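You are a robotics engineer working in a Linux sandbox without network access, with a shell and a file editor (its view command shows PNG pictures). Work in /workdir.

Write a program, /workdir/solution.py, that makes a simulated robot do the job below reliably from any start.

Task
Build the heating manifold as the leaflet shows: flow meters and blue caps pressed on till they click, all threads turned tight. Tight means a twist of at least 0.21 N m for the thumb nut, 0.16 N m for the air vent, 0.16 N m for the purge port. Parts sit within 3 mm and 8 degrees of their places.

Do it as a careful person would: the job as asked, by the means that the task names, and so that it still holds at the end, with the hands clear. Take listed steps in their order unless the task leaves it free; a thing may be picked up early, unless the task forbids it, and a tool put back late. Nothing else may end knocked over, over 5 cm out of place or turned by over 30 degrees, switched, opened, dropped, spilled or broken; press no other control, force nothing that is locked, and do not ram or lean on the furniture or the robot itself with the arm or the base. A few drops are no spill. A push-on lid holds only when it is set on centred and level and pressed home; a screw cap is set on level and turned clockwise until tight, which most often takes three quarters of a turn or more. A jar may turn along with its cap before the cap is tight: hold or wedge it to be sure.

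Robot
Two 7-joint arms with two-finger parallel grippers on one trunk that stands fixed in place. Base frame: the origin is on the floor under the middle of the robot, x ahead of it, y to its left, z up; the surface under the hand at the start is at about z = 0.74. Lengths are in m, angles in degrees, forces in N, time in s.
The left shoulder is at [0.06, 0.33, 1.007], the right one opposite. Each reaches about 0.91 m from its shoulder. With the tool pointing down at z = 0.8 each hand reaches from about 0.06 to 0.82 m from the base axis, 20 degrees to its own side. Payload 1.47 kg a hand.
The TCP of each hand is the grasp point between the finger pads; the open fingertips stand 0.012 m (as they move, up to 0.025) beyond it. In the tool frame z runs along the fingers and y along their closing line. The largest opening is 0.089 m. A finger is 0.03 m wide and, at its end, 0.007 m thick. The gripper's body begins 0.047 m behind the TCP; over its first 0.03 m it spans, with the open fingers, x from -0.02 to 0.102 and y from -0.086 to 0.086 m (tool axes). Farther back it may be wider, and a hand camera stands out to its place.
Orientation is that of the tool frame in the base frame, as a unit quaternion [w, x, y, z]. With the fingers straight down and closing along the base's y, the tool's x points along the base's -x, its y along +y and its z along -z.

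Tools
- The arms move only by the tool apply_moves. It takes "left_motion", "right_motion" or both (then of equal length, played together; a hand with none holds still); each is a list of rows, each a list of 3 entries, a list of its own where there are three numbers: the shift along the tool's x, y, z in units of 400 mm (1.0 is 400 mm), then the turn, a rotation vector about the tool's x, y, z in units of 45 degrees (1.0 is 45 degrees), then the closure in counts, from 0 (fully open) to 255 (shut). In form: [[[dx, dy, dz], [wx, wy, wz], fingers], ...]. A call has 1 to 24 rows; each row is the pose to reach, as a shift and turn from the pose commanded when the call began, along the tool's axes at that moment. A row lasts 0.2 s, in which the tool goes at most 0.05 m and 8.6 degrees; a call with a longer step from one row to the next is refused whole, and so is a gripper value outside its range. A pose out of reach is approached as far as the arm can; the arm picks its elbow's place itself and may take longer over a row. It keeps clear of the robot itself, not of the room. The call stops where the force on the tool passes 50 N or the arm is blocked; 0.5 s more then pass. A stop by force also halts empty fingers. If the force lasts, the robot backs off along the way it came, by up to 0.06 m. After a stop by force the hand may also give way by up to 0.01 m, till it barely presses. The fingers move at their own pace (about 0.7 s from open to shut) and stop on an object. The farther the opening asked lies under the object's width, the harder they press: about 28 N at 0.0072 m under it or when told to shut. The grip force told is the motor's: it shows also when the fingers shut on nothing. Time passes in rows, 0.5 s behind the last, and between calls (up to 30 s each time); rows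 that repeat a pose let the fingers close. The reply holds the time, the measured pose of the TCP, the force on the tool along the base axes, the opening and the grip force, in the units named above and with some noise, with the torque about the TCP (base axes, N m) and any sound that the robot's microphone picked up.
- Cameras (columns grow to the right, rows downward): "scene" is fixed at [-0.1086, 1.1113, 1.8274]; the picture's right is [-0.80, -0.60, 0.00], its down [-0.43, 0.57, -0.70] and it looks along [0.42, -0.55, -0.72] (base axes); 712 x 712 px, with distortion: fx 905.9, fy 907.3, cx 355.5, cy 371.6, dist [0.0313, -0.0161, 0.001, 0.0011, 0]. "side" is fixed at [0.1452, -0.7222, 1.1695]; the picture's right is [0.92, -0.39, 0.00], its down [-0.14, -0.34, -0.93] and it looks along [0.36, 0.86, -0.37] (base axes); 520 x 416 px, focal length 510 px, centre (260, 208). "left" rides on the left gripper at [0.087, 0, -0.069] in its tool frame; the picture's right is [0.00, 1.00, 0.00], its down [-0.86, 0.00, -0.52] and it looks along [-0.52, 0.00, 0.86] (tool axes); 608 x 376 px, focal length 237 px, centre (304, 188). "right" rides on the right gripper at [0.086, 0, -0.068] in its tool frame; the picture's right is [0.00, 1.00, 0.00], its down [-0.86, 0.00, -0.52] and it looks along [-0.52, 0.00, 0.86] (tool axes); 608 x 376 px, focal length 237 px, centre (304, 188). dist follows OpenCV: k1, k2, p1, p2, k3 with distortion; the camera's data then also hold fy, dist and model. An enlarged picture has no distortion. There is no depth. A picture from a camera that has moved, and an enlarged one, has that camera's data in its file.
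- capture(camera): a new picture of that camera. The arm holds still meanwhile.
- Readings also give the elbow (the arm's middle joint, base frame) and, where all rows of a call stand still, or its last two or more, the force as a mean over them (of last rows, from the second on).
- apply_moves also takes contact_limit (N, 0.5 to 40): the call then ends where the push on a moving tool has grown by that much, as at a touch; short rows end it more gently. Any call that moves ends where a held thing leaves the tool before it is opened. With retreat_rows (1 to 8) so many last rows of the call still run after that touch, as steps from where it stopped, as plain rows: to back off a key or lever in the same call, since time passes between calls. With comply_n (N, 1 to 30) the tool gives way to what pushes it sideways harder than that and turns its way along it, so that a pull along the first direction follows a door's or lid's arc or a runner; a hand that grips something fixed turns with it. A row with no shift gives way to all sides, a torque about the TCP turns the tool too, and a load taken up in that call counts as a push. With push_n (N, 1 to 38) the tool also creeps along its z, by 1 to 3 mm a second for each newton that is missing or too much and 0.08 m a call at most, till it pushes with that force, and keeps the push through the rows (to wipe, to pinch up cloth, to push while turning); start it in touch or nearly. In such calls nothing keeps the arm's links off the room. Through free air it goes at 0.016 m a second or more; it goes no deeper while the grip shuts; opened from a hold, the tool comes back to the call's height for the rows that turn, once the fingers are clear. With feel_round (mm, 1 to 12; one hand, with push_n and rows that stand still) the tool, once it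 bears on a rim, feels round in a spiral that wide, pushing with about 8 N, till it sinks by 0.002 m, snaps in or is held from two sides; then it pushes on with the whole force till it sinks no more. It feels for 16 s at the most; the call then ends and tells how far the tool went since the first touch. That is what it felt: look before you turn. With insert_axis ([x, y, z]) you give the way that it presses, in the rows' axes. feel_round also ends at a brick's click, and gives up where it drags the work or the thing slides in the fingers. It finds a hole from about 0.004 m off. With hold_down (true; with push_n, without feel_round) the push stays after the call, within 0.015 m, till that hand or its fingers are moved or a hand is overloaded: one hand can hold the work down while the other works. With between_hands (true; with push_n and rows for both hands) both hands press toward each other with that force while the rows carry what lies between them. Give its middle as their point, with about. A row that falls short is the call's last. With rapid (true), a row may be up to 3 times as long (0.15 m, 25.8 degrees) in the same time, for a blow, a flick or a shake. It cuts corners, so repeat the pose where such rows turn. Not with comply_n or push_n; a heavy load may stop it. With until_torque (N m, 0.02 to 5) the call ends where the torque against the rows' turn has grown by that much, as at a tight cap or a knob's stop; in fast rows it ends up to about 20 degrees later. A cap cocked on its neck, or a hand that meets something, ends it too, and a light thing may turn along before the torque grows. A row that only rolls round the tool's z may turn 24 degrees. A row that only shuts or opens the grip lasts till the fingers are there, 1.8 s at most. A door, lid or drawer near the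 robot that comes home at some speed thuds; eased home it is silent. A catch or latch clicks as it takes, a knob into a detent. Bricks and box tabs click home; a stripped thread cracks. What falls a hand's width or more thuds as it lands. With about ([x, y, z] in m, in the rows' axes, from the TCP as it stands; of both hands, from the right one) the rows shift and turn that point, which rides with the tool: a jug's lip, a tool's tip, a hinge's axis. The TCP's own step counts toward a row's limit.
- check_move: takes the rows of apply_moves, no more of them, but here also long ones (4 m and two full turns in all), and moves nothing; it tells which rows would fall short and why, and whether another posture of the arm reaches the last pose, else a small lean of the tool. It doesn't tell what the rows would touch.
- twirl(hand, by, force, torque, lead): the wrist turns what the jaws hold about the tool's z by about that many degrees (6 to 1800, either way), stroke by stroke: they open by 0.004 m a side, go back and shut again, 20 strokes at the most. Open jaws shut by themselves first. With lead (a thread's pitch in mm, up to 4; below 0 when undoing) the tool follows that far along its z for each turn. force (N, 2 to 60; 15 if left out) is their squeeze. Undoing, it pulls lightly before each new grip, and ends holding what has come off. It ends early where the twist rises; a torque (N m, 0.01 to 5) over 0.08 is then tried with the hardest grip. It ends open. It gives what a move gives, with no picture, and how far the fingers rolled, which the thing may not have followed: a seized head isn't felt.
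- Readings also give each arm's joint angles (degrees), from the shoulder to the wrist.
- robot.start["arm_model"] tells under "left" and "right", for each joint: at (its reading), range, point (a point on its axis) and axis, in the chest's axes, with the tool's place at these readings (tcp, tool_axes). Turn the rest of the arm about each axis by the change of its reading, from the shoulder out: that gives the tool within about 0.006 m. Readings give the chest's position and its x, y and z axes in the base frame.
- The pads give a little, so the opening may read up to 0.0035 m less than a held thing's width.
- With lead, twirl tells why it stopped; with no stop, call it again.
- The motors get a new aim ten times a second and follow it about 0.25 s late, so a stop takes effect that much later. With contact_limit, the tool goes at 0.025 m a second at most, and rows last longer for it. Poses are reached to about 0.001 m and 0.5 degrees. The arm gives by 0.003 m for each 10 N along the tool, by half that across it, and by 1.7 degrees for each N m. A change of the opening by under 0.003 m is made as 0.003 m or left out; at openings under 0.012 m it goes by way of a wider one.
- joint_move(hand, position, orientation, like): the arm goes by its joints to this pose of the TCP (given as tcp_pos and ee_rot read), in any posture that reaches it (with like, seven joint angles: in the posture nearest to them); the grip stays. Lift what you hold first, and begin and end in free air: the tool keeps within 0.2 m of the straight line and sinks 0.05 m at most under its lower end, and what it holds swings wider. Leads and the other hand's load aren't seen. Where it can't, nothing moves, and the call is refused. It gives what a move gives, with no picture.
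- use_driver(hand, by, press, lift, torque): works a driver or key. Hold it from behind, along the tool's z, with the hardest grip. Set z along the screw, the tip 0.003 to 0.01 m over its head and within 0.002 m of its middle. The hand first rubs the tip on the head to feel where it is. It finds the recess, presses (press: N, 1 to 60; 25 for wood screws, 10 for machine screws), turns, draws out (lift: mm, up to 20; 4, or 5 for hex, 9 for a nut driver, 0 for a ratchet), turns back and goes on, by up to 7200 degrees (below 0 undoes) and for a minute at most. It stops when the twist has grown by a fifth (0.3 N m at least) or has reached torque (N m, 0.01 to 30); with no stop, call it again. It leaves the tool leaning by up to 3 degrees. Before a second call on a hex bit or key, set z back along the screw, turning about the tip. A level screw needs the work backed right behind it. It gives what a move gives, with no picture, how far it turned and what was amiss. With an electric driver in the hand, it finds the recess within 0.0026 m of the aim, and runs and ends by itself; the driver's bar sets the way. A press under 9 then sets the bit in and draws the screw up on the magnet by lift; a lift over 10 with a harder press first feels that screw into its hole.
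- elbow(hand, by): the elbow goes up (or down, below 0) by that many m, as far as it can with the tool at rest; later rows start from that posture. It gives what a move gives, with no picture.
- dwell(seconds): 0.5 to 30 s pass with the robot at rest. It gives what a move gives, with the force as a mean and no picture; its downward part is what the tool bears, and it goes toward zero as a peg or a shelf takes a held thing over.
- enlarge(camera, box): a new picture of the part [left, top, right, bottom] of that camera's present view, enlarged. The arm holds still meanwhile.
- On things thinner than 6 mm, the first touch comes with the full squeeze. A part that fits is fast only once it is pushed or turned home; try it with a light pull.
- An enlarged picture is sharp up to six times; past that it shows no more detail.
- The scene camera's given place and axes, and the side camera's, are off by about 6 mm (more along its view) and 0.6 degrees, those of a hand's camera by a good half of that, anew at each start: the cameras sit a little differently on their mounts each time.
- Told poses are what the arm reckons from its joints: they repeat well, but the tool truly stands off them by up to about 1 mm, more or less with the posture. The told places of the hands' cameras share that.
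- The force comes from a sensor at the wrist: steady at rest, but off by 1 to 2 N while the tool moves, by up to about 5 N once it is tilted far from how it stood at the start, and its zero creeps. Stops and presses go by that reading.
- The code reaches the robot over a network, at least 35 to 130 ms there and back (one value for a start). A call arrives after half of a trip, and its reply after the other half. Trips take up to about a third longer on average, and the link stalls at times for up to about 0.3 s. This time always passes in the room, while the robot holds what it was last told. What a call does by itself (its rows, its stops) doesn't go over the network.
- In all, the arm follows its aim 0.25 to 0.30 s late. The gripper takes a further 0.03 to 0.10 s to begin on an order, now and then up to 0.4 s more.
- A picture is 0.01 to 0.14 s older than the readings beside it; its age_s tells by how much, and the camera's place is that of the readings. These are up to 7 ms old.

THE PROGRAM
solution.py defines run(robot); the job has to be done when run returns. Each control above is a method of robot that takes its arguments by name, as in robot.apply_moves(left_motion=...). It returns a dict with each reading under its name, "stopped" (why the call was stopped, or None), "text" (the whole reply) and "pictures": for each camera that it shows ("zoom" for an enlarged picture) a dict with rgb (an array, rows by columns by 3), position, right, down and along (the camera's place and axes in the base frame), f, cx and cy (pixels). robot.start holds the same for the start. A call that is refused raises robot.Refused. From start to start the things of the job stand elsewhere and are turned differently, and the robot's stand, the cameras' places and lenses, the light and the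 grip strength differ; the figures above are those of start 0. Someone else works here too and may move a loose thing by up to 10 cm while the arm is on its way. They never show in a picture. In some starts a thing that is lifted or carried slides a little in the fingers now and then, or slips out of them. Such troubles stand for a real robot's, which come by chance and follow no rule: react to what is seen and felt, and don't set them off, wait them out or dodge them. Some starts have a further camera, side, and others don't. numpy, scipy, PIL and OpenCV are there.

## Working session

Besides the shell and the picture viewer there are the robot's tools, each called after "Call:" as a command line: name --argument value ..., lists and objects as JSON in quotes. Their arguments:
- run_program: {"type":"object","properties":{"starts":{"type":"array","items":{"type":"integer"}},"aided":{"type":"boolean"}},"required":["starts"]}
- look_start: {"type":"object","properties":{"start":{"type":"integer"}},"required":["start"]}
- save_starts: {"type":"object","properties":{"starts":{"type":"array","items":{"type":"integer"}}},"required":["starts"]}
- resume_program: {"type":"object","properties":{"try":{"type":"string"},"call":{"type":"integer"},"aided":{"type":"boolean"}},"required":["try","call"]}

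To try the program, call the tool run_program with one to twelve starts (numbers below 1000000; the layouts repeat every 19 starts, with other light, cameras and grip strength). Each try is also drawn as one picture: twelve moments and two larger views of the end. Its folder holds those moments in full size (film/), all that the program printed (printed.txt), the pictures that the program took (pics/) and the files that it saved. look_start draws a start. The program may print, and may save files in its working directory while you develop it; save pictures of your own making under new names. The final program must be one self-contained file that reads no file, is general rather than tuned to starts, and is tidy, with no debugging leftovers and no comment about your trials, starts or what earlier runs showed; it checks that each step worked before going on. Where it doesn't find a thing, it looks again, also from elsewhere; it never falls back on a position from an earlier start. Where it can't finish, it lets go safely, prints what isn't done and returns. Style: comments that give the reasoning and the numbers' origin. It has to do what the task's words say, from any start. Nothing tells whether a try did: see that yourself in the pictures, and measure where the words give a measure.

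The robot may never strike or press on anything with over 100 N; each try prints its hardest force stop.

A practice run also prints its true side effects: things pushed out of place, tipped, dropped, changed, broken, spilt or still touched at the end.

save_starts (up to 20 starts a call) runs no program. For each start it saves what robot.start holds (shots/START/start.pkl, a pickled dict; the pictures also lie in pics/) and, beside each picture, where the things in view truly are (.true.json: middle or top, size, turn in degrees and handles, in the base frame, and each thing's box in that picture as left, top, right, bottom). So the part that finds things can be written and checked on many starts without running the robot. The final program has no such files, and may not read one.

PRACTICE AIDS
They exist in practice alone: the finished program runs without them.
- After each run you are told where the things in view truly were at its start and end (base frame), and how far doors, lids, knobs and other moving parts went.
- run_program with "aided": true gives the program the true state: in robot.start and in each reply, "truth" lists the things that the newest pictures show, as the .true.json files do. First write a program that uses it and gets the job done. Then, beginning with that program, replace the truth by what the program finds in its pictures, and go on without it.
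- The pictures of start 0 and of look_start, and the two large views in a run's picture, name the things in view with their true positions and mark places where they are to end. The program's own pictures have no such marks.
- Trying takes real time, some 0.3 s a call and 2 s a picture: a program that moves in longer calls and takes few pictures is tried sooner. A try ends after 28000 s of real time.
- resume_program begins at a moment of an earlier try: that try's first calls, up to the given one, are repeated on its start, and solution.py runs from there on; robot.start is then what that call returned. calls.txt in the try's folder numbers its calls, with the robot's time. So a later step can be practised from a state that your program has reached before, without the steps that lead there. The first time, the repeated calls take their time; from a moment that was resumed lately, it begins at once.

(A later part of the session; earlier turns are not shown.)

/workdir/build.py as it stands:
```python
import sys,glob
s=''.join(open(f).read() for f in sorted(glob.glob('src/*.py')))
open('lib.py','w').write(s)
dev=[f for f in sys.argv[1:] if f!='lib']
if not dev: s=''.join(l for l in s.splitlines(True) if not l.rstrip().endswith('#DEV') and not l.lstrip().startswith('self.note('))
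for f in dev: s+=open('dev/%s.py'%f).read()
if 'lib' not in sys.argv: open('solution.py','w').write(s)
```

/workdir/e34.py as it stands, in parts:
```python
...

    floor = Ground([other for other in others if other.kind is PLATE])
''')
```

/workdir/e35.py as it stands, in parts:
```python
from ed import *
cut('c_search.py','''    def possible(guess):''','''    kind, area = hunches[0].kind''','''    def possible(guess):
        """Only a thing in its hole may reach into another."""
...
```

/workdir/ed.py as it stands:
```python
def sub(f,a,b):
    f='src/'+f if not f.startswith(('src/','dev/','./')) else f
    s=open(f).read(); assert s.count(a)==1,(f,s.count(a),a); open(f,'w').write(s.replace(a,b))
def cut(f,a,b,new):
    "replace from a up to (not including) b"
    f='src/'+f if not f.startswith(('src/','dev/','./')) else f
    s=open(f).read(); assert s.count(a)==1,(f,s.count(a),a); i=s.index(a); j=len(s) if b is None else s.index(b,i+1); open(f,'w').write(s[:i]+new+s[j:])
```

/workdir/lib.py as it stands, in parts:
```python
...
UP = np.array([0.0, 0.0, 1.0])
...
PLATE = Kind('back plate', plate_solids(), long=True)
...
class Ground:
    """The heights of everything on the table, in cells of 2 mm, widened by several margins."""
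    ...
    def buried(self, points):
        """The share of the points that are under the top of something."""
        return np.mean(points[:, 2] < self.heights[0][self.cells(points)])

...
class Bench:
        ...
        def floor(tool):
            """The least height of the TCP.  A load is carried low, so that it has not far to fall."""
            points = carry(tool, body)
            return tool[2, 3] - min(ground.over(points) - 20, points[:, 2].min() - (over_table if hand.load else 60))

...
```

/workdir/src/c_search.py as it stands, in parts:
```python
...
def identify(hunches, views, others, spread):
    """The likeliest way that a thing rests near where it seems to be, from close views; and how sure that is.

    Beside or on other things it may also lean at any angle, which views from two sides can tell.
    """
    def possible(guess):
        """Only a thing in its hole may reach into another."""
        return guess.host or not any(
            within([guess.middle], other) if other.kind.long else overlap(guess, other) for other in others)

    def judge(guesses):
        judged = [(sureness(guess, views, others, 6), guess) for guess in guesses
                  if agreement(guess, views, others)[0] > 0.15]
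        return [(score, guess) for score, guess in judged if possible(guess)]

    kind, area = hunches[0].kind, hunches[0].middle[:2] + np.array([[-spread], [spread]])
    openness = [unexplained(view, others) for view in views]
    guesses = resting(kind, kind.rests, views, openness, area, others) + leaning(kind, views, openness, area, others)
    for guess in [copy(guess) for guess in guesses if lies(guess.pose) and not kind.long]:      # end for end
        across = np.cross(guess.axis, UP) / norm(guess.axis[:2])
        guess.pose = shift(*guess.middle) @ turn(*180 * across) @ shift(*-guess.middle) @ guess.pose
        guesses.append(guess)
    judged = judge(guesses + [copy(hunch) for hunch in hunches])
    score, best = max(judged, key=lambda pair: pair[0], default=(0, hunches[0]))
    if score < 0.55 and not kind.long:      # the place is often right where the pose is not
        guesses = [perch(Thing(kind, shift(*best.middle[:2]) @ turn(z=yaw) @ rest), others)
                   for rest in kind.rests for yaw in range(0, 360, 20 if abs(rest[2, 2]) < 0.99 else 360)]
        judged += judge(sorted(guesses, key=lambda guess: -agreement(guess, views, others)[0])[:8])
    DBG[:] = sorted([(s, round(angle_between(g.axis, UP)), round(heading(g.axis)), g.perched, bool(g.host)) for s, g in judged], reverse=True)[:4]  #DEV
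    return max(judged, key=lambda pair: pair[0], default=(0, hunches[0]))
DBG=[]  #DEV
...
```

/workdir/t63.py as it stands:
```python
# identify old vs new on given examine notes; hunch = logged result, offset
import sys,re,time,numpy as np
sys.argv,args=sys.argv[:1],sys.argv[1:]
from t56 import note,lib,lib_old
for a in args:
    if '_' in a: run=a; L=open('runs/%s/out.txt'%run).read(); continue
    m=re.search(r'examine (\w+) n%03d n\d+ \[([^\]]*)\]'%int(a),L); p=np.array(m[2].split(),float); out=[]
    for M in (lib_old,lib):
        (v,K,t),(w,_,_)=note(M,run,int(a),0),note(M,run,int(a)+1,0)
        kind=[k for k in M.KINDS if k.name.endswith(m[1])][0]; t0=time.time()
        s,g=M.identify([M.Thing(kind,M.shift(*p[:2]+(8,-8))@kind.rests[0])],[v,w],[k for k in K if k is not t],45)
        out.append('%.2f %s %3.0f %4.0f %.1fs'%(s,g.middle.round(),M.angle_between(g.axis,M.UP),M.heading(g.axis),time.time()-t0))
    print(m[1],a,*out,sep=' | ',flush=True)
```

```bash
cd /workdir && cat src/g_work.py
```

```text
# ---------------------------------------------------------------- handling

# How far over its seat a part first meets its host, and how far over it the part rests unforced.
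ENTRIES = {SUPPLY: (17, 0), RETURN: (17, 0), STRAP: (26, 0), NUT: (16, 7.5), METER: (12, 1), RING: (38, 0),
           INSERT: (12, 10.5), CAP: (26, 2.2), PURGE: (10, 7), VENT: (10, 7)}
# The twist in N m that counts as tight (task text), and how far a part sinks in one turn.
THREADS = {NUT: (0.21, 1.25), PURGE: (0.16, 1.0), VENT: (0.16, 1.0)}
# Where to try next if it lands beside its hole: the camera is least sure along the tool's x.
SEARCH = ((0, 0), (-1.5, 0), (1.5, 0), (-3, 0), (3, 0), (0, 1.5), (0, -1.5))


def lined_up(tool, in_hand, stop, kind):
    """The tool pose nearest to this one that has the held thing at a stop."""
    held = tool @ in_hand
    if kind.long:
        goal = min((stop @ spin for spin in spins(kind)), key=lambda goal: norm(rotation_vector(goal @ inv(held))))
    else:
        goal = pose(stop[:3, 3], (turn(*swing(held[:3, 2], stop[:3, 2])) @ held)[:3, :3])
    return goal @ inv(in_hand)


class Errand:
    """One planned move of one thing, carried out."""

    def __init__(self, bench, thing, move):
        self.bench, self.thing, self.kind, self.move = bench, thing, thing.kind, move
        self.hand, self.host = move.hand, move.host
        self.grip = inv(thing.pose) @ move.take.tool
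        # On the table the thing is let go as the planned hold has it, which may be leaning.
        self.seat = inv(self.host.pose) @ move.stop if self.host else move.give.tool @ inv(self.grip)
        fall = (move.give.tool @ inv(self.grip) - move.stop)[2, 3]
        self.entry, self.rest = ((0, 0) if not self.host else (STEMS[self.kind], fall) if self.host.kind is BLOCK
                                 else ENTRIES[self.kind])
        self.way_back = None        # the errand to where it came from, once it is in the hand
        self.free_force = None

    @property
    def others(self):
        return self.bench.apart_from([self.thing])

    @property
    def stop(self):
        return self.host.pose @ self.seat if self.host else self.seat

    @property
    def height(self):
        """Of the thing over its stop."""
        return self.thing.pose[2, 3] - self.stop[2, 3]

    @property
    def held_depth(self):
        """How far the thing can sink before it has left the fingers."""
        return self.thing.corners[:, 2].max() - lowest_tip(self.hand.pose, self.hand.opening)

    def aim(self, height, offset=(0, 0)):
        """The tool pose that has the thing so high over its stop."""
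        sideways = self.move.give.tool[:3, 1]
        return (shift(*(offset[0] * np.cross(UP, sideways) + offset[1] * sideways + height * UP))
                @ lined_up(self.move.give.tool, self.hand.in_hand, self.stop, self.kind))

    def trouble(self, what):
        return Trouble(f'the {self.kind.name} {what}')

    def missing(self, what):
        self.bench.doubt(self.thing)
        return self.trouble(what)

    def take(self):
        """Looks at the thing from just over it, where the fingers are about to go, and grips it."""
        hand, thing, take, planned = self.hand, self.thing, self.move.take, self.thing.pose
        self.bench.travel(hand, backed_off(take.tool, 80), take.opening)
        hand.asked, hand.heard = take.opening, ''
        hand.move(backed_off(take.tool, 45))
        view = hand.close_up(thing.corners)
        sure = sureness(thing, [view], self.others, 4)
        self.note('look', [view], sure, agreement(thing, [view], self.others), thing.middle - carry(planned, thing.kind.middle))
        if sure < 0.25 - 0.07 * thing.doubts:
            thing.pose = planned
            raise self.missing('is not where it was')
        if self.kind.long or lies(thing.pose):
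            tool = thing.pose @ inv(planned) @ take.tool
        else:
            tool = shift(*(thing.pose - planned)[:3, 3]) @ take.tool
        if norm(tool[:3, 3] - take.tool[:3, 3]) > 4 and np.isinf(Ground(self.others).squeeze(tool, take.opening, 0)):
            raise self.trouble('is too near to something for this grasp')
        hand.move(backed_off(tool, 35))
        hand.move(tool, contact_limit=8)
        error = inv(hand.pose) @ tool
        if norm(error[:3, 3]) > 3:
            raise self.trouble('could not be reached')
        hand.grip(0)
        if not (5 if self.move.rough else self.move.width - 6) < hand.opening < self.move.width + 4:
            raise self.missing(f'is not between the fingers, which shut to {hand.opening:.0f} mm')
        hand.load, hand.in_hand = thing, shift(error[0, 3], 0, error[2, 3]) @ inv(tool) @ thing.pose
        there = take._replace(tool=tool)
        self.way_back = Errand(self.bench, thing,
                               self.move._replace(take=there, give=there, host=thing.host, stop=thing.pose))
        thing.host, thing.perched, thing.doubts = None, False, 0

    def lift(self, by):
        """Pulls gently, so as not to lift what the thing may be stuck in; a bar itself weighs 6 N."""
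        if self.hand.move(shift(z=by) @ self.hand.pose, contact_limit=14 if self.kind in BARS else 8):
            raise self.trouble('does not come free')

    def slide(self, view):
        """Works out from a picture how far the thing has slid in the fingers, and how it sits now.

        One picture does not tell a shift along its line of sight, but a thing slides the way
        that its weight pulls: down, or what was down when it was taken.  For slides under
        2 mm the grasp tells its place better than the picture does.
        """
        if self.move.rough:
            return 0
        hand, thing, fits = self.hand, self.thing, []
        earlier = -hand.pose[:3, :3] @ self.move.take.tool[2, :3]
        for way, by in product([-UP] + [earlier] * int(earlier[2] > -0.8), np.arange(0, max(self.held_depth, 10), 3)):
            guess = Thing(self.kind, shift(*way * by) @ thing.pose)
            frame = shift(*hand.at) @ turn(*swing(UP, way))
            support = fit([guess], [view], self.others, (0.15, 0.15, 2, 0.2, 0.2, 0.2), (2, 1, 0.5), frame)
            by = (guess.middle - thing.middle) @ way
            score = (support * agreement(guess, [view], self.others)[0]
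                     * (1 - 0.015 * min(abs(by), 10) - 0.1 * (by < -2)))
            fits.append((score, support, by, way))
        score, support, by, way = max(fits, key=lambda entry: entry[0])
        self.note('hold', [view], support, by, way[2], *['%.1f:%.2f' % (entry[2], entry[0]) for entry in sorted(fits, key=lambda e: -e[0])[:4]])
        if support < 0.45 and self.host:
            raise self.trouble('sits badly in the fingers')
        if score < 0.25 or by < 1.8:
            return 0
        thing.pose = shift(*way * by) @ thing.pose
        hand.in_hand = inv(hand.pose) @ thing.pose
        return by

    def pick_up(self):
        """Lifts the thing so high that it cannot slide back into a hole, and looks whether it has come along."""
        hand, resting = self.hand, self.thing.corners
        self.lift(30 if self.kind.long else max(self.held_depth + 14, 30))
        try:
            if self.slide(hand.close_up(np.vstack([self.thing.corners, resting]), 2.2)) > 7:
                raise self.trouble('has slid too far in the fingers')
        except Trouble:
            hand.move(self.way_back.move.give.tool, contact_limit=3)
            self.way_back.let_go()
            raise

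    def drag(self):
        """Rolls or draws a bar along by the end that is held, high enough for the hexagon's corners."""
        hand, at = self.hand, self.thing.pose
        change = inv(at) @ self.move.stop
        hand.follow([shift(z=5) @ at @ shift(*change[:3, 3] * part) @ turn(*rotation_vector(change) * part)
                     @ inv(hand.in_hand) for part in np.linspace(0, 1, 16)], contact_limit=15)
        hand.move(shift(z=-5) @ hand.pose, contact_limit=4)

    def rake(self):
        """Draws the thing along under the shut fingertips; 3 mm beyond the touch, the arm presses with 5 N."""
        hand, take = self.hand, self.move.take.tool
        self.bench.travel(hand, backed_off(take, 80), 2)
        hand.grip(2)
        hand.move(backed_off(take, 10), contact_limit=8)
        hand.move(shift(z=-4) @ take, contact_limit=3)
        hand.nudge(-3 * UP)
        self.note('rake', [], hand.at - take[:3, 3], hand.force())
        hand.move(shift(*(self.move.give.tool - take)[:3, 3]) @ hand.pose, contact_limit=12)
        self.note('raked', [], hand.at - take[:3, 3], hand.force())
        self.thing.pose = shift(*(hand.at - take[:3, 3])[:2]) @ self.thing.pose
        hand.move(backed_off(hand.pose, 60))
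        if not self.bench.examine(self.thing, spread=55):
            raise self.missing('has not stayed where it was drawn')

    def line_up(self):
        """One picture shows the thing in the fingers and its place just under it."""
        hand = self.hand
        for _ in range(4):
            hand.move(self.aim(self.entry + 8), contact_limit=8)
            view = hand.close_up(np.vstack([self.thing.corners, carry(self.stop, self.kind.corners)]), 2.2)
            was = self.stop
            if not self.slide(view):
                support = self.bench.refit(self.host, [view]) if self.host else 1
                self.note('line', [], support, (inv(hand.pose) @ (self.stop - was))[:3, 3])
                if support < 0.45:
                    raise Trouble(f'the {self.host.kind.name} is not where it was')
                if norm((self.stop - was)[:3, 3]) < 2.5:
                    return
        raise self.trouble('does not keep still over its place')

    def bear_down(self, done, most, step, twist=0, patience=2):
        """Steps straight down till done(), with a push of about most at the hardest; returns whether done.

        Side forces, from a chamfer or from the arm's own give, are taken back by 0.3 mm for each N.
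        A twist under load lets the part slide, since friction then acts round it and not along it.
        """
        lowest, stuck = np.inf, 0
        log = []  #DEV
        for _ in range(40):
            if done():
                break
            push = self.hand.force() - self.free_force
            log.append('%.1f/%.1f' % (self.height, push[2]))  #DEV
            sideways = np.clip(0.3 * push * (1, 1, 0), -1, 1)
            if push[2] < most - step:
                stopped = self.hand.nudge(sideways - step * UP)
            else:
                stuck, lowest = (0, self.height) if self.height < lowest - 0.4 else (stuck + 1, lowest)
                stopped = stuck >= patience or self.hand.nudge(
                    sideways, twist * np.array([0.5, 1, 1, 0.5, 0, -0.5, -1, -1, -0.5]), self.thing.middle)
            if stopped or self.height < -3:     # then the fingers are sliding down the part
                break
        self.note('bear', [], *log, '|', self.height, self.hand.pose[:3, :3].T @ (self.thing.pose - self.stop)[:3, 3], self.hand.pose[:3, :3].T @ (self.hand.force() - self.free_force), self.hand.heard)
        return done()

    def sink(self):
        """Lets the thing down with a light push: feeling its way at each edge, and quickly in between."""
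        level = self.entry - 5
        while True:
            level = max(level, self.rest + 0.5)
            self.bear_down(lambda: self.height < level, 4, 1.5, 8 * bool(self.host and not self.kind.long))
            if level == self.rest + 0.5 or self.height > level + 1.2:
                return
            self.hand.move(shift(z=self.rest - 1 - self.height) @ self.hand.pose, contact_limit=5)
            if self.height < self.rest + 1.5:
                return
            level = min(level - 1.5, self.height - 3)

    def lower(self):
        """Brings the thing over its stop and lowers it till it rests there."""
        hand = self.hand
        self.bench.travel(hand, self.aim(self.entry + 20))
        for offset in SEARCH:
            self.line_up()
            hand.move(self.aim(self.entry + 4, offset), contact_limit=8)
            self.free_force = hand.force()
            self.sink()
            self.note('down', [], self.height, hand.force() - self.free_force, hand.opening)
            if self.height < self.rest + 2.5 or not self.host:
                return
            self.lift(self.entry + 6 - self.height)
        raise self.trouble('does not go in')

    def regrip(self):
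        """Takes the resting thing anew if it has slid, so that pushes and turns go along its axis."""
        hand = self.hand
        point = carry(self.thing.pose, (0, 0, HOLDS[self.kind].tips))
        tool = pinch(self.thing, point, pose(rotation=hand.pose[:3, :3]), point[2], width=self.move.width)[0]
        if norm(tool[:3, 3] - hand.at) > 2:
            self.note('regrip', [], tool[:3, 3] - hand.at)
            hand.load = None
            hand.grip(self.move.give.opening)
            hand.move(tool, contact_limit=8)
            hand.grip(0)
            hand.load, hand.in_hand = self.thing, inv(hand.pose) @ self.thing.pose

    def press(self):
        """A push fit takes 35 N at most (task text), so a part that is down and bears more has clicked before."""
        clicked = self.bear_down(lambda: 'snap' in self.hand.heard or 'click' in self.hand.heard, 40, 2.5, patience=1)
        return clicked or abs(self.height) < 1.5 and (self.hand.force() - self.free_force)[2] > 36

    def click(self):
        """Presses the part on as it is held; if the grip is too weak for that, with the fingertips on its top."""
        if self.press():
            return True
        hand, thing = self.hand, self.thing
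        self.let_go()
        hand.grip(2)
        gap = lowest_tip(hand.pose, 2) - thing.corners[:, 2].max()
        hand.load, hand.in_hand = thing, inv(hand.pose) @ shift(z=gap) @ thing.pose
        hand.move(shift(z=self.rest + 2 - gap) @ hand.pose, contact_limit=5)
        clicked = self.press()
        hand.move(shift(z=8) @ hand.pose)
        return clicked

    def wring(self):
        """An insert's rubber ring rubs in the port and gives no click; twisting works it down with 10 N."""
        self.bear_down(lambda: self.height < -1, 10, 2.5, 16)
        return self.height < 1

    def holds(self):
        """Whether the part stays down under a pull of 3 N; the hand then comes back to where it was."""
        low, steps = self.height, 0
        while steps < 8 and self.height < low + 1.2 and (self.hand.force() - self.free_force)[2] > -3:
            self.hand.nudge(1.5 * UP)
            steps += 1
        held = self.height < low + 1.2
        self.note('holds', [], steps, low, self.height, self.hand.force() - self.free_force)
        self.hand.nudge(-1.5 * UP)
        return held

    def start_thread(self):
        """Turns the part back and then forward under a light push, till its thread has caught.

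        Till then it only stands 4 mm deep in its port, and may topple when the fingers open for a new stroke.
        """
        for _ in range(3):
            self.bear_down(lambda: False, 4, 1.5, patience=0)
            self.hand.nudge(-1.5 * UP, 8 * np.r_[1:7, 6:0:-1], self.thing.middle)
            if self.holds():
                return True
        return False

    def screw(self):
        """Turns the part till the wrist feels half as much again as the task asks for, or at a second go a quarter.

        The threads take four to six turns, and one call makes two and a half.
        """
        if self.kind in STEMS and self.height > 3 and not self.start_thread():
            return False
        hand, start, seated = self.hand, self.hand.at[2], self.hand.at[2] - self.height
        tight, lead = THREADS[self.kind]
        torque = tight * (1.25 if self.thing.setbacks else 1.55)
        hand.load, rolled = None, 0
        for _ in range(5):
            stopped = hand.call('twirl', hand=hand.side, by=900, force=15, torque=torque, lead=lead)
            hand.asked, rolled = hand.opening, rolled + hand.reply['fingers rolled']
            self.note('twirl', [], hand.at[2] - seated, rolled, stopped)
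            if stopped:
                return 'torque asked for' in stopped
            hand.move(shift(z=max(start - lead * rolled / 360, seated) - hand.at[2]) @ hand.pose)
        return False

    def let_go(self):
        """Opens just enough to come clear, and notes the thing as being at its stop."""
        hand, thing = self.hand, self.thing
        hand.load, self.way_back = None, None
        thing.pose = (lined_up(hand.pose, hand.in_hand, self.stop, self.kind) @ hand.in_hand if self.host
                      else self.move.stop)
        thing.host = self.host
        thing.perched = not self.host and thing.corners[:, 2].min() > 2
        hand.grip(max(self.move.give.opening, hand.opening + 4))
        hand.move(backed_off(hand.pose, 50))

    def inspect(self):
        """Looks at the thing that has just been put down; returns whether it is as low as it should be."""
        thing = self.thing
        view = self.hand.close_up(thing.corners, 2.2)
        if not self.host:       # it may have rolled, and one that was turned over may have fallen either way
            turned = abs(self.grip[2, :3] @ self.move.take.tool[2, :3] - self.move.stop[2, 2]) > 0.5
            sure = sureness(thing, [view], self.others, 6)
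            self.note('rests', [view], sure, turned, thing.middle - carry(self.stop, self.kind.middle))
            if (turned or self.move.rough or sure < 0.45) and not self.bench.examine(thing):
                raise self.missing('has not stayed where it was put')
            return True
        self.bench.refit(self.host, [view])
        play, fits = 1.5 if self.kind.long else 0.4, []
        for height in (0, 3, 6, 9):
            guess = Thing(self.kind, shift(z=height) @ thing.pose)
            support = fit([guess], [view], self.others,
                          (play, play, 0.6, 0.2, 0.2, 1 if self.kind.long else 20), (1, 0.5))
            fits.append((support * agreement(guess, [view], self.others)[0], support, guess.pose - thing.pose))
        self.note('inspect', [view], *['%.1f:%.2f/%.2f' % (c[2, 3], a, b) for a, b, c in fits], fits[0][2][:2, 3])
        score, support, change = max(fits, key=lambda entry: entry[0])
        if support < 0.55:
            raise self.missing('does not show in its place')
        if change[2, 3] > 2.8 and score > 1.15 * fits[0][0]:
            thing.pose = thing.pose + change
            return False
        if self.kind.long:
            thing.pose = shift(z=-fits[0][2][2, 3]) @ (thing.pose + fits[0][2])
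        return self.kind not in BARS or self.centred()

    def centred(self):
        """The clips do not hold a bar lengthwise, so it is measured against the plate at one end."""
        bar, views = self.thing, self.bench.peer(carry(self.host.pose, (self.seat[0, 3], STUD_OUT, 50)), [], 1)
        on_plate = [thing for thing in self.bench.group(self.host) if thing is not bar]
        fit(on_plate, views, self.bench.apart_from(on_plate), (0.3, 3, 0.1, 0.01, 0.01, 0.05), (4, 2, 1, 0.5),
            self.host.pose)
        fit([bar], views, self.others, (0.3, 3, 0.1, 0.01, 0.01, 0.05), (4, 2, 1, 0.5), bar.pose)
        self.note('centred', views, (inv(self.stop) @ bar.pose)[:3, 3])
        return abs((inv(self.stop) @ bar.pose)[1, 3]) < 2

    def run(self, finish=None):
        """Does the move; returns whether the thing then is home at its stop."""
        try:
            if not self.move.width:
                self.rake()
                return False
            in_place = finish and self.thing.host is self.host      # left half done by an earlier errand
            self.take()
            if in_place:
                self.free_force = self.hand.force()
            elif self.move.rough and self.kind in BARS:
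                self.drag()
            else:
                self.pick_up()
                self.lower()
            if finish:
                self.way_back = None
                self.regrip()
            home = finish(self) if finish else True
            self.let_go()
            return self.inspect() and home
        except Exception:
            self.back_out()
            raise

    def put_back(self):
        """Returns the thing to where it came from: high over everything and gently, since the map is in doubt."""
        hand, back = self.hand, self.way_back
        self.lift(max(130 - self.thing.corners[:, 2].min(), 5))
        self.bench.cross(hand, back.aim(0), over_table=130)
        if not hand.move(back.aim(back.entry + 20), contact_limit=5):
            back.lower()
        back.let_go()

    def back_out(self):
        """Gets the hand free and clear after a trouble, and notes where to seek a thing that got loose."""
        hand, thing = self.hand, self.thing
        hand.spoilt.append((self.move.give if self.way_back else self.move.take).tool)
        if hand.load and self.way_back:
            with suppress(Trouble):
                self.put_back()
        if hand.load:
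            with suppress(Trouble):
                hand.move(shift(z=-thing.corners[:, 2].min()) @ hand.pose, contact_limit=4)
        if hand.load or hand.opening < 3 and thing in self.bench.things:
            thing.pose = shift(z=-thing.corners[:, 2].min()) @ thing.pose
            for errand in (self.way_back, self):
                if errand and errand.host and norm((errand.stop - thing.pose)[:2, 3]) < 40:
                    thing.pose = shift(z=errand.rest * (errand.host.kind is not BLOCK)) @ errand.stop
                    thing.host = errand.host
            self.bench.doubt(thing)
        hand.load = None
        hand.grip(max(hand.opening + 6, self.move.width + 7))
        hand.move(backed_off(hand.pose, 30))
        hand.move(shift(z=max(200 - hand.at[2], 0)) @ hand.pose)


# ------------------------------------------------------------------- the job

class Step(NamedTuple):
    kind: Kind
    host: Kind
    seat: np.ndarray        # in the host's frame
    finish: object = None


# The heights follow from the shapes: a strap lies on the bars (32 + 16) and a nut on the strap; a stem
# goes into a port by its whole length; a ring rests on its meter's hexagon and a cap on the port's collar.
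STUDS = (STUD_OUT, -STUD_OUT)
STEPS = [Step(SUPPLY, PLATE, shift(-BAR_SIDEWAYS, 0, BAR_HEIGHT)),
         Step(RETURN, PLATE, shift(BAR_SIDEWAYS, 0, BAR_HEIGHT)),
         *(Step(STRAP, PLATE, shift(0, y, 48) @ turn(z=90)) for y in STUDS),
         *(Step(NUT, PLATE, shift(0, y, 58), Errand.screw) for y in STUDS),
         *(Step(METER, SUPPLY, shift(0, y, 18), Errand.click) for y in PORTS[:3]),
         *(Step(RING, SUPPLY, shift(0, y, 38)) for y in PORTS[:3]),
         *(Step(INSERT, RETURN, shift(0, y, 18), Errand.wring) for y in PORTS[:3]),
         *(Step(CAP, RETURN, shift(0, y, 20), Errand.click) for y in PORTS[:3]),
         Step(PURGE, RETURN, shift(0, PORTS[3], 20), Errand.screw),
         Step(VENT, SUPPLY, shift(0, PORTS[3], 20), Errand.screw)]


class Fitter(Bench):
    """Works through the leaflet's steps."""

    def open_steps(self):
        return [step for step in STEPS if not any(thing.step is step for thing in self.things)]

    def planner(self, thing, without=None):
        return Planner(thing, self.hands, self.apart_from([without]), self.spots)

    def choose(self, step, host):
        """The thing to move next for a step, and how."""
        seat = host.pose @ step.seat
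        loose = [thing for thing in self.all(step.kind) if not thing.step]
        if not loose:
            raise Trouble(f'no {step.kind.name} is in sight')
        loose = [thing for thing in loose if thing.host is host] or loose
        movable = [thing for thing in self.things if thing.kind in HOLDS and not thing.step]
        underside = Thing(step.kind, seat).surface(3, -UP)[0]
        # First to go aside is what is in the part's place, what rests unsurely on something else,
        # and what twice would not go home: it may be the wrong way up.
        in_the_way = [thing for thing in neighbours(host, movable, 0)
                      if not thing.host and Ground([thing]).over(underside, 4) < 2]
        in_the_way += [thing for thing in movable
                       if thing.perched and any(thing is part or lies_on(thing, part) for part in loose)]
        in_the_way += [thing for thing in loose if thing.setbacks > 1]
        for thing in in_the_way:
            if move := self.planner(thing).aside():
                return thing, move
        _, move, thing = min([(*self.planner(thing).toward(host, seat), thing) for thing in loose],
                             key=lambda plan: plan[0])
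        if move:
            return thing, move
        # None can be got there as it lies.  What hems it in goes to where there is more room, or it does itself.
        for thing in loose:
            hemming = [] if self.planner(thing).takes(thing.pose) else [
                other for other in neighbours(thing, movable, 40) if self.planner(thing, other).takes(thing.pose)]
            for other in hemming + [thing]:
                if move := self.planner(other).aside():
                    return other, move
        for thing in loose:     # or it may not lie as it is thought to; if it does, it is in a corner
            was = thing.middle
            if not self.examine(thing):
                self.doubt(thing)
            elif norm(thing.middle - was) < 5 and (move := self.planner(thing).rake()):
                return thing, move
        raise Trouble(f'there is no way to get at the {step.kind.name}')

    def advance(self, step):
        """Makes one move toward a step."""
        if not self.all(step.host):
            raise Trouble(f'the {step.host.name} is not in sight')
        host = self.all(step.host)[0]
        thing, move = self.choose(step, host)
        self.note('plan', thing, [], move.hand.side, thing.middle, move.cost, move.host and move.host.kind.name, move.stop[:2, 3], [round(np.degrees(np.arcsin(reach.tool[2, 0]))) for reach in (move.take, move.give)], move.width)
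        if move.host is not host:
            suspect, thing.setbacks = thing.setbacks, 0
            Errand(self, thing, move).run()
            thing.moves += 1
            if suspect:
                self.examine(thing)
        elif Errand(self, thing, move).run(step.finish):
            thing.step = step
        else:
            thing.setbacks += 1
            self.note('NOT HOME', thing, [])

    def build(self):
        """Goes on till all steps are done, or one has taken twenty moves or looks without success."""
        efforts = Counter()
        while steps := self.open_steps():
            efforts[id(steps[0])] += 1
            if efforts[id(steps[0])] > 20:
                return
            try:
                self.advance(steps[0])
            except Exception as trouble:
                self.note('TROUBLE', None, [], trouble if isinstance(trouble, Trouble) else traceback.format_exc()[-700:])
                print(f'Looking again: {trouble}.')
                with suppress(Trouble):
                    self.review()


def run(robot):
    """Does the job, draws both hands clear and tells how it went."""
    fitter = Fitter(robot)
    try:
        fitter.survey()
        fitter.build()
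    except Exception as trouble:        # an errand that fails has put its part down by now
        say(traceback.format_exc()[-700:])  #DEV
        print(f'Stopped: {trouble}.')
    for hand in fitter.hands:
        with suppress(Trouble):
            fitter.cross(hand, hand.park)
    left = fitter.open_steps()
    print('Not fitted: ' + ', '.join(step.kind.name for step in left) if left else 'The manifold is built.')
```

```bash
cd /workdir && cp src/c_search.py /tmp/c_search_e35.py && cat > e36.py <<'EOF'
from ed import *
sub('c_search.py','''    DBG[:] = sorted(''','''    floor = Ground([other for other in others if other.kind is PLATE])
    judged = [(score * (1 if kind.long or guess.host else 1 - floor.buried(guess.corners + 3 * UP)), guess) for score, guess in judged]
    DBG[:] = sorted(''')
EOF
python3 e36.py && python3 build.py lib && (python3 t63.py 056_start117 206 224 235 245 256 055_start121 20 & python3 t63.py 056_start116 93 137 139 177 250 276 > o2.txt; wait; cat o2.txt); nproc
```

```text
insert | 206 | 0.32 [421. 248.  76.] 161 -135 2.6s | 0.32 [421. 248.  76.] 161 -135 3.4s
insert | 224 | 0.33 [407. 212.   8.] 153 -118 2.7s | 0.33 [407. 214.  12.]  76   39 4.4s
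insert | 235 | 0.28 [405. 216.  18.] 153   85 2.1s | 0.40 [404. 216.  14.]  90   41 3.5s
insert | 245 | 0.29 [406. 217.  12.] 172  -87 2.1s | 0.41 [403. 216.  14.]  91   40 3.8s
insert | 256 | 0.46 [405. 215.  15.]  90    7 3.0s | 0.47 [405. 215.  15.]  92    6 4.5s
port | 20 | 0.45 [402. 151.  30.] 178  176 2.4s | 0.45 [402. 151.  30.] 178  176 3.2s
meter | 93 | 0.24 [484. 185.  16.]  90 -128 1.6s | 0.25 [489. 188.  16.]  98 -134 2.2s
meter | 137 | 0.35 [481. 182.   9.]  57   41 2.2s | 0.27 [490. 178.  10.]  94    3 2.9s
meter | 139 | 0.34 [483. 181.  13.]  86   49 2.1s | 0.33 [487. 203.  73.] 157  -90 2.9s
meter | 177 | 0.40 [479. 182.   7.]  64   32 2.5s | 0.31 [475. 177.  12.]  80   40 3.3s
meter | 250 | 0.45 [482. 187.   7.]  56   30 2.4s | 0.25 [488. 181.  10.]  94   10 3.2s
meter | 276 | 0.40 [479. 180.  14.] 106   45 2.5s | 0.36 [485. 210.  83.] 164  -96 3.1s
2
```

```bash
cd /workdir && cat t61.py; cat t61a.txt | head -20; cat t54.py; cat lint.py | head -30
```

```text
# which parts in the gap can the planner get at?
from off import *
import pickle
run='055_start121'
(a,K,t,d),(b,_,_,_)=note(run,20),note(run,21)
class R: pass
S=pickle.load(open(glob.glob('shots/*/start.pkl')[0],'rb')); r=R(); r.start=S; r.Refused=KeyError
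F=Fitter(r); F.spots=d['spots']; F.examine=lambda *a,**k:True; F.note=lambda *a:None
plate=[k for k in K if k.kind is PLATE][0]; base=[k for k in K if k.kind in(BLOCK,LEAFLET,PLATE)]
def build(n):
    T=list(base)
    for s in STEPS[:n]:
        host=[k for k in T if k.kind is s.host][0]; x=Thing(s.kind,host.pose@s.seat); x.host=host; x.step=s; T.append(x)
    return T
def ok(th,T):
    pts=np.vstack([th.corners,th.surface(3,-UP)[0],th.surface(3)[0]])
    for o in T:
        p=carry(inv(o.pose),pts)
        if any((p@s.planes[:,:3].T+s.planes[:,3]).max(1).min()<-.3 for s in o.kind.solids): return False
    return True
def test(n,th):
    F.things=build(n)+[th]; step=STEPS[n]; t0=time.time()
    try: x,m=F.choose(step,F.all(step.host)[0]); return ('RAKE %s %s %.0fs'%(carry(inv(plate.pose),carry(m.stop,th.kind.middle)).round(),carry(inv(plate.pose),m.take.tool[:3,3]).round(),time.time()-t0) if not m.width else 'rough' if m.rough else 'ok')+' %.0f'%m.cost
    except Trouble as e: return 'NONE'
if __name__=='__main__':
  if sys.argv[1]=='0':
    others=[k for k in K if k is not t]
    print(identify([Thing(PURGE,shift(420,140)@PURGE.rests[0])],[a,b],others,45)[0],DBG)
    th=Thing(PURGE,shift(402.5,151,5.5)@PURGE.rests[2]); th.perched=True
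    F.things=others+[th]; x,m=F.choose(STEPS[-2],F.all(RETURN)[0]); print(m.rough,m.cost,m.width,m.take.opening,m.take.tool,m.stop,m.give.tool)
  else:
    rng=np.random.default_rng(int(sys.argv[1]))
    for n in map(int,sys.argv[2:]):
        kind=STEPS[n].kind; T=build(n); y0=STEPS[n].seat[1,3]
        for i in range(10):
            while True:
                j=rng.integers(len(kind.rolls)); x,y,yaw=rng.uniform(-26,26),np.clip(y0+rng.normal()*35,-135,135),rng.uniform(0,360)
                th=Thing(kind,plate.pose@shift(x,y,4.5)@turn(z=yaw)@kind.rests[j]); th.perched=True
                if ok(th,T): break
            print(kind.name,kind.rolls[j],'%.0f %.0f yaw %.0f'%(x,y,yaw),test(n,th),flush=True)
thumb nut 90 2 97 yaw 284 RAKE [-4. 67. 19.] [ 2. 95. 57.] 11s 10
thumb nut 0 -4 44 yaw 228 rough 5
thumb nut 0 2 92 yaw 359 RAKE [-3. 63. 12.] [ 1. 86. 43.] 9s 12
thumb nut 0 -6 98 yaw 239 RAKE [-3. 48. 12.] [-6. 92. 43.] 8s 22
thumb nut 180 12 91 yaw 141 RAKE [-1. 64. 12.] [ 7. 80. 43.] 9s 24
thumb nut 90 -11 82 yaw 159 RAKE [ 6. 57. 19.] [-10.  77.  57.] 11s 21
thumb nut 90 -11 99 yaw 90 RAKE [-1. 71. 19.] [-7. 90. 57.] 11s 15
thumb nut 180 9 82 yaw 57 RAKE [-4. 55. 12.] [ 6. 76. 43.] 10s 13
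thumb nut 90 -3 97 yaw 343 RAKE [ 1. 47. 19.] [-0. 90. 57.] 11s 11
thumb nut 90 -11 66 yaw 267 rough 7
flow meter 0 -2 33 yaw 114 ok 6
flow meter 0 -4 8 yaw 334 ok 6
flow meter 0 9 -2 yaw 59 rough 2
flow meter 0 3 92 yaw 153 rough 11
flow meter 0 4 24 yaw 301 ok 6
flow meter 0 -6 20 yaw 223 ok 9
flow meter 0 4 8 yaw 19 ok 6
flow meter 0 -15 26 yaw 354 rough 3
flow meter 0 4 -2 yaw 96 ok 6
flow meter 94 -11 63 yaw 269 RAKE [ 6. 38. 14.] [-8. 70. 49.] 6s 45
# old vs new: tints, surveys and close looks on logged runs
from off import *
import lib_old as O
def views(run):
    first=int(open('runs/%s/out.txt'%run).readline().split()[2][1:])
    N=[note(run,n) for n in range(first,first+10)]; H={}
    for v,_,_,d in N: v.hand=H.setdefault(d['side'],v.hand)
    return H,[n[0] for n in N]
if __name__=='__main__':
  for run in sys.argv[1:]:
    H,V=views(run); t0=time.time(); s=''
    for side,h in H.items():
        old=h.table_tint; h.table_tint=table_tint([v for v in V[2:] if v.hand is h]); s+=' %s>%s'%(np.round(old,3),h.table_tint.round(3))
    t1=time.time()
    area=find_table(V[2:]); K=[]
    find(LARGE,V,K,area); find(KINDS,V[2:],K,area)
    print(run,s,'%.1f'%(t1-t0),area.ravel(),len(K),open('runs/%s/out.txt'%run).readlines()[1].split()[2:],[(t.kind.name[-5:],round(float(t.dbg),2)) for t in sorted(K,key=lambda t:t.dbg)[:4]],[k.name for k in KINDS if lacking(k,K)],flush=True)
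    pickle.dump([(t.kind.name,t.pose,t.dbg) for t in K],open('runs/%s/new.pkl'%run,'wb'))
import ast,difflib,sys,collections
a,b=(ast.unparse(ast.parse(open(f).read())).splitlines() for f in ('before_wrap.py','solution.py'))
for l in difflib.unified_diff(a,b,n=0,lineterm=''): print(l[:200])
T=ast.parse(open('solution.py').read())
loads=collections.Counter([n.id for n in ast.walk(T) if isinstance(n,ast.Name) and isinstance(n.ctx,ast.Load)]+[n.attr for n in ast.walk(T) if isinstance(n,ast.Attribute) and isinstance(n.ctx,ast.Load)])
for n in ast.walk(T):
    if isinstance(n,(ast.FunctionDef,ast.ClassDef)) and not loads[n.name] and not n.name.startswith('__'): print('unused def',n.name)
    if isinstance(n,ast.alias) and not loads[n.asname or n.name]: print('unused import',n.name)
    if isinstance(n,ast.Attribute) and isinstance(n.ctx,ast.Store) and not loads[n.attr]: print('unused attr',n.attr)
    if isinstance(n,ast.Name) and isinstance(n.ctx,ast.Store) and not loads[n.id] and n.id!='_': print('unused name',n.id)
    if isinstance(n,ast.FunctionDef):
        L={m.id for m in ast.walk(n) if isinstance(m,ast.Name) and isinstance(m.ctx,ast.Load)}
        for m in ast.walk(n):
            if isinstance(m,ast.Name) and isinstance(m.ctx,ast.Store) and m.id not in L and m.id!='_': print('unused local',n.name,m.id)
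            if isinstance(m,ast.arg) and m.arg not in L and m.arg!='self': print('unused arg',n.name,m.arg)
print([n.name for n in ast.walk(T) if isinstance(n,ast.FunctionDef) and not ast.get_docstring(n) and n.end_lineno-n.lineno>5])
```

```bash
cd /workdir && cp /tmp/c_search_e35.py src/c_search.py && python3 build.py lib && (timeout 500 python3 t61.py 1 4 7 > o1.txt 2>&1 & timeout 500 python3 t61.py 1 10 13 16 > o2.txt 2>&1; wait; cat o1.txt o2.txt)
```

```text
thumb nut 90 2 97 yaw 284 RAKE [-4. 67. 19.] [ 2. 95. 57.] 11s 10
thumb nut 0 -4 44 yaw 228 rough 6
thumb nut 0 2 92 yaw 359 RAKE [-3. 63. 12.] [ 1. 86. 43.] 9s 12
thumb nut 0 -6 98 yaw 239 RAKE [-4. 68. 12.] [-6. 92. 43.] 8s 22
thumb nut 180 12 91 yaw 141 RAKE [-1. 64. 12.] [ 7. 80. 43.] 9s 24
thumb nut 90 -11 82 yaw 159 RAKE [ 6. 57. 19.] [-10.  77.  57.] 11s 20
thumb nut 90 -11 99 yaw 90 RAKE [-1. 71. 19.] [-7. 90. 57.] 10s 16
thumb nut 180 9 82 yaw 57 RAKE [-4. 55. 12.] [ 6. 76. 43.] 9s 13
thumb nut 90 -3 97 yaw 343 RAKE [ 1. 47. 19.] [-0. 90. 57.] 11s 12
thumb nut 90 -11 66 yaw 267 rough 8
flow meter 0 -2 33 yaw 114 ok 6
flow meter 0 -4 8 yaw 334 ok 6
flow meter 0 9 -2 yaw 59 rough 3
flow meter 0 3 92 yaw 153 rough 8
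flow meter 0 4 24 yaw 301 ok 6
flow meter 0 -6 20 yaw 223 ok 9
flow meter 0 4 8 yaw 19 ok 6
flow meter 0 -15 26 yaw 354 rough 3
flow meter 0 4 -2 yaw 96 ok 6
flow meter 94 -11 63 yaw 269 RAKE [ 6. 38. 14.] [-8. 70. 49.] 5s 45
lock ring 90 -10 46 yaw 298 rough 7
lock ring 0 3 40 yaw 271 ok 13
lock ring 0 2 4 yaw 284 rough 5
lock ring 0 -2 31 yaw 145 rough 6
lock ring 0 -15 21 yaw 270 NONE
lock ring 0 -1 65 yaw 346 rough 30
lock ring 0 12 24 yaw 100 rough 11
lock ring 0 6 17 yaw 221 rough 6
lock ring 0 -12 -3 yaw 183 rough 7
lock ring 90 1 31 yaw 53 rough 4
valve insert 74 10 41 yaw 69 rough 9
valve insert 140 16 12 yaw 29 rough 7
valve insert 140 -12 32 yaw 232 rough 6
valve insert 74 7 57 yaw 347 rough 11
valve insert 140 -1 20 yaw 152 rough 3
valve insert 0 5 39 yaw 242 ok 7
valve insert 140 -13 37 yaw 76 rough 6
valve insert 140 -6 46 yaw 249 rough 5
valve insert 74 -5 27 yaw 94 rough 8
valve insert 0 -4 -49 yaw 228 ok 6
valve cap 0 2 -1 yaw 359 ok 6
valve cap 0 -6 5 yaw 239 rough 5
valve cap 90 4 83 yaw 262 RAKE [-1. 54. 19.] [ 2. 72. 58.] 9s 15
valve cap 0 -10 18 yaw 350 rough 6
valve cap 90 -1 81 yaw 48 RAKE [ 3. 31. 19.] [-0. 75. 58.] 9s 12
valve cap 0 0 48 yaw 106 ok 10
valve cap 180 1 40 yaw 347 rough 4
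valve cap 180 -5 9 yaw 305 rough 5
valve cap 180 7 61 yaw 188 rough 6
valve cap 180 -10 38 yaw 339 rough 6
```

```bash
cd /workdir && cat t61b.txt | head -40; ls runs | tail -30
```

```text
thumb nut 0 5 -83 yaw 68 RAKE [  3. -53.  12.] [  4. -71.  43.] 10s 13
thumb nut 0 9 -97 yaw 232 RAKE [ -0. -69.  12.] [  5. -86.  43.] 10s 28
thumb nut 90 1 -92 yaw 310 RAKE [ -1. -62.  19.] [  2. -94.  57.] 13s 8
thumb nut 180 1 -76 yaw 36 rough 25
thumb nut 180 14 -57 yaw 67 rough 8
thumb nut 90 -11 -50 yaw 1 rough 5
thumb nut 0 -4 -81 yaw 356 RAKE [  2. -52.  12.] [ -4. -81.  43.] 10s 10
thumb nut 180 -3 -94 yaw 322 RAKE [  3. -65.  12.] [ -2. -88.  43.] 10s 13
thumb nut 0 -3 -96 yaw 124 RAKE [  3. -67.  12.] [ -1. -84.  43.] 10s 17
thumb nut 90 -1 -71 yaw 280 rough 5
flow meter 94 -8 -65 yaw 88 RAKE [ 7. 14. 14.] [ -9. -77.  49.] 6s 26
flow meter 180 -1 -79 yaw 277 rough 4
flow meter 94 -9 -35 yaw 263 rough 26
flow meter 180 6 -27 yaw 109 ok 9
flow meter 94 6 -27 yaw 246 rough 8
flow meter 94 7 -16 yaw 70 rough 24
flow meter 0 4 5 yaw 197 ok 6
flow meter 0 -5 -32 yaw 117 ok 7
flow meter 180 10 -53 yaw 193 rough 3
flow meter 0 -9 42 yaw 9 rough 4
valve cap 90 6 31 yaw 98 rough 5
valve cap 90 -1 49 yaw 163 rough 6
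valve cap 180 -5 77 yaw 163 rough 11
valve cap 0 -8 -2 yaw 16 rough 6
valve cap 90 8 11 yaw 14 rough 5
valve cap 180 -9 33 yaw 220 rough 5
valve cap 90 -1 2 yaw 2 rough 4
valve cap 180 11 39 yaw 195 rough 7
valve cap 0 -3 3 yaw 100 rough 4
valve cap 180 5 -9 yaw 56 rough 5
purge port 90 -4 -62 yaw 52 rough 12
purge port 180 -1 -47 yaw 11 rough 3
purge port 0 5 -85 yaw 73 rough 25
purge port 90 -2 -59 yaw 40 rough 11
purge port 180 10 -79 yaw 76 rough 10
purge port 180 8 -82 yaw 102 rough 14
purge port 180 -0 -70 yaw 219 rough 4
purge port 0 5 22 yaw 185 ok 10
purge port 0 -0 -48 yaw 194 ok 5
purge port 180 -10 -78 yaw 93 rough 8
043_start104
043_start105
043_start106
043_start107
043_start108
043_start109
043_start110
043_start111
048_start100
048_start3056
049_start112
049_start113
049_start114
049_start115
049_start116
049_start117
049_start118
049_start119
049_start120
049_start121
049_start122
049_start123
050_start121
051_start121
052_start121
053_start121
054_start121
055_start121
056_start116
056_start117
```

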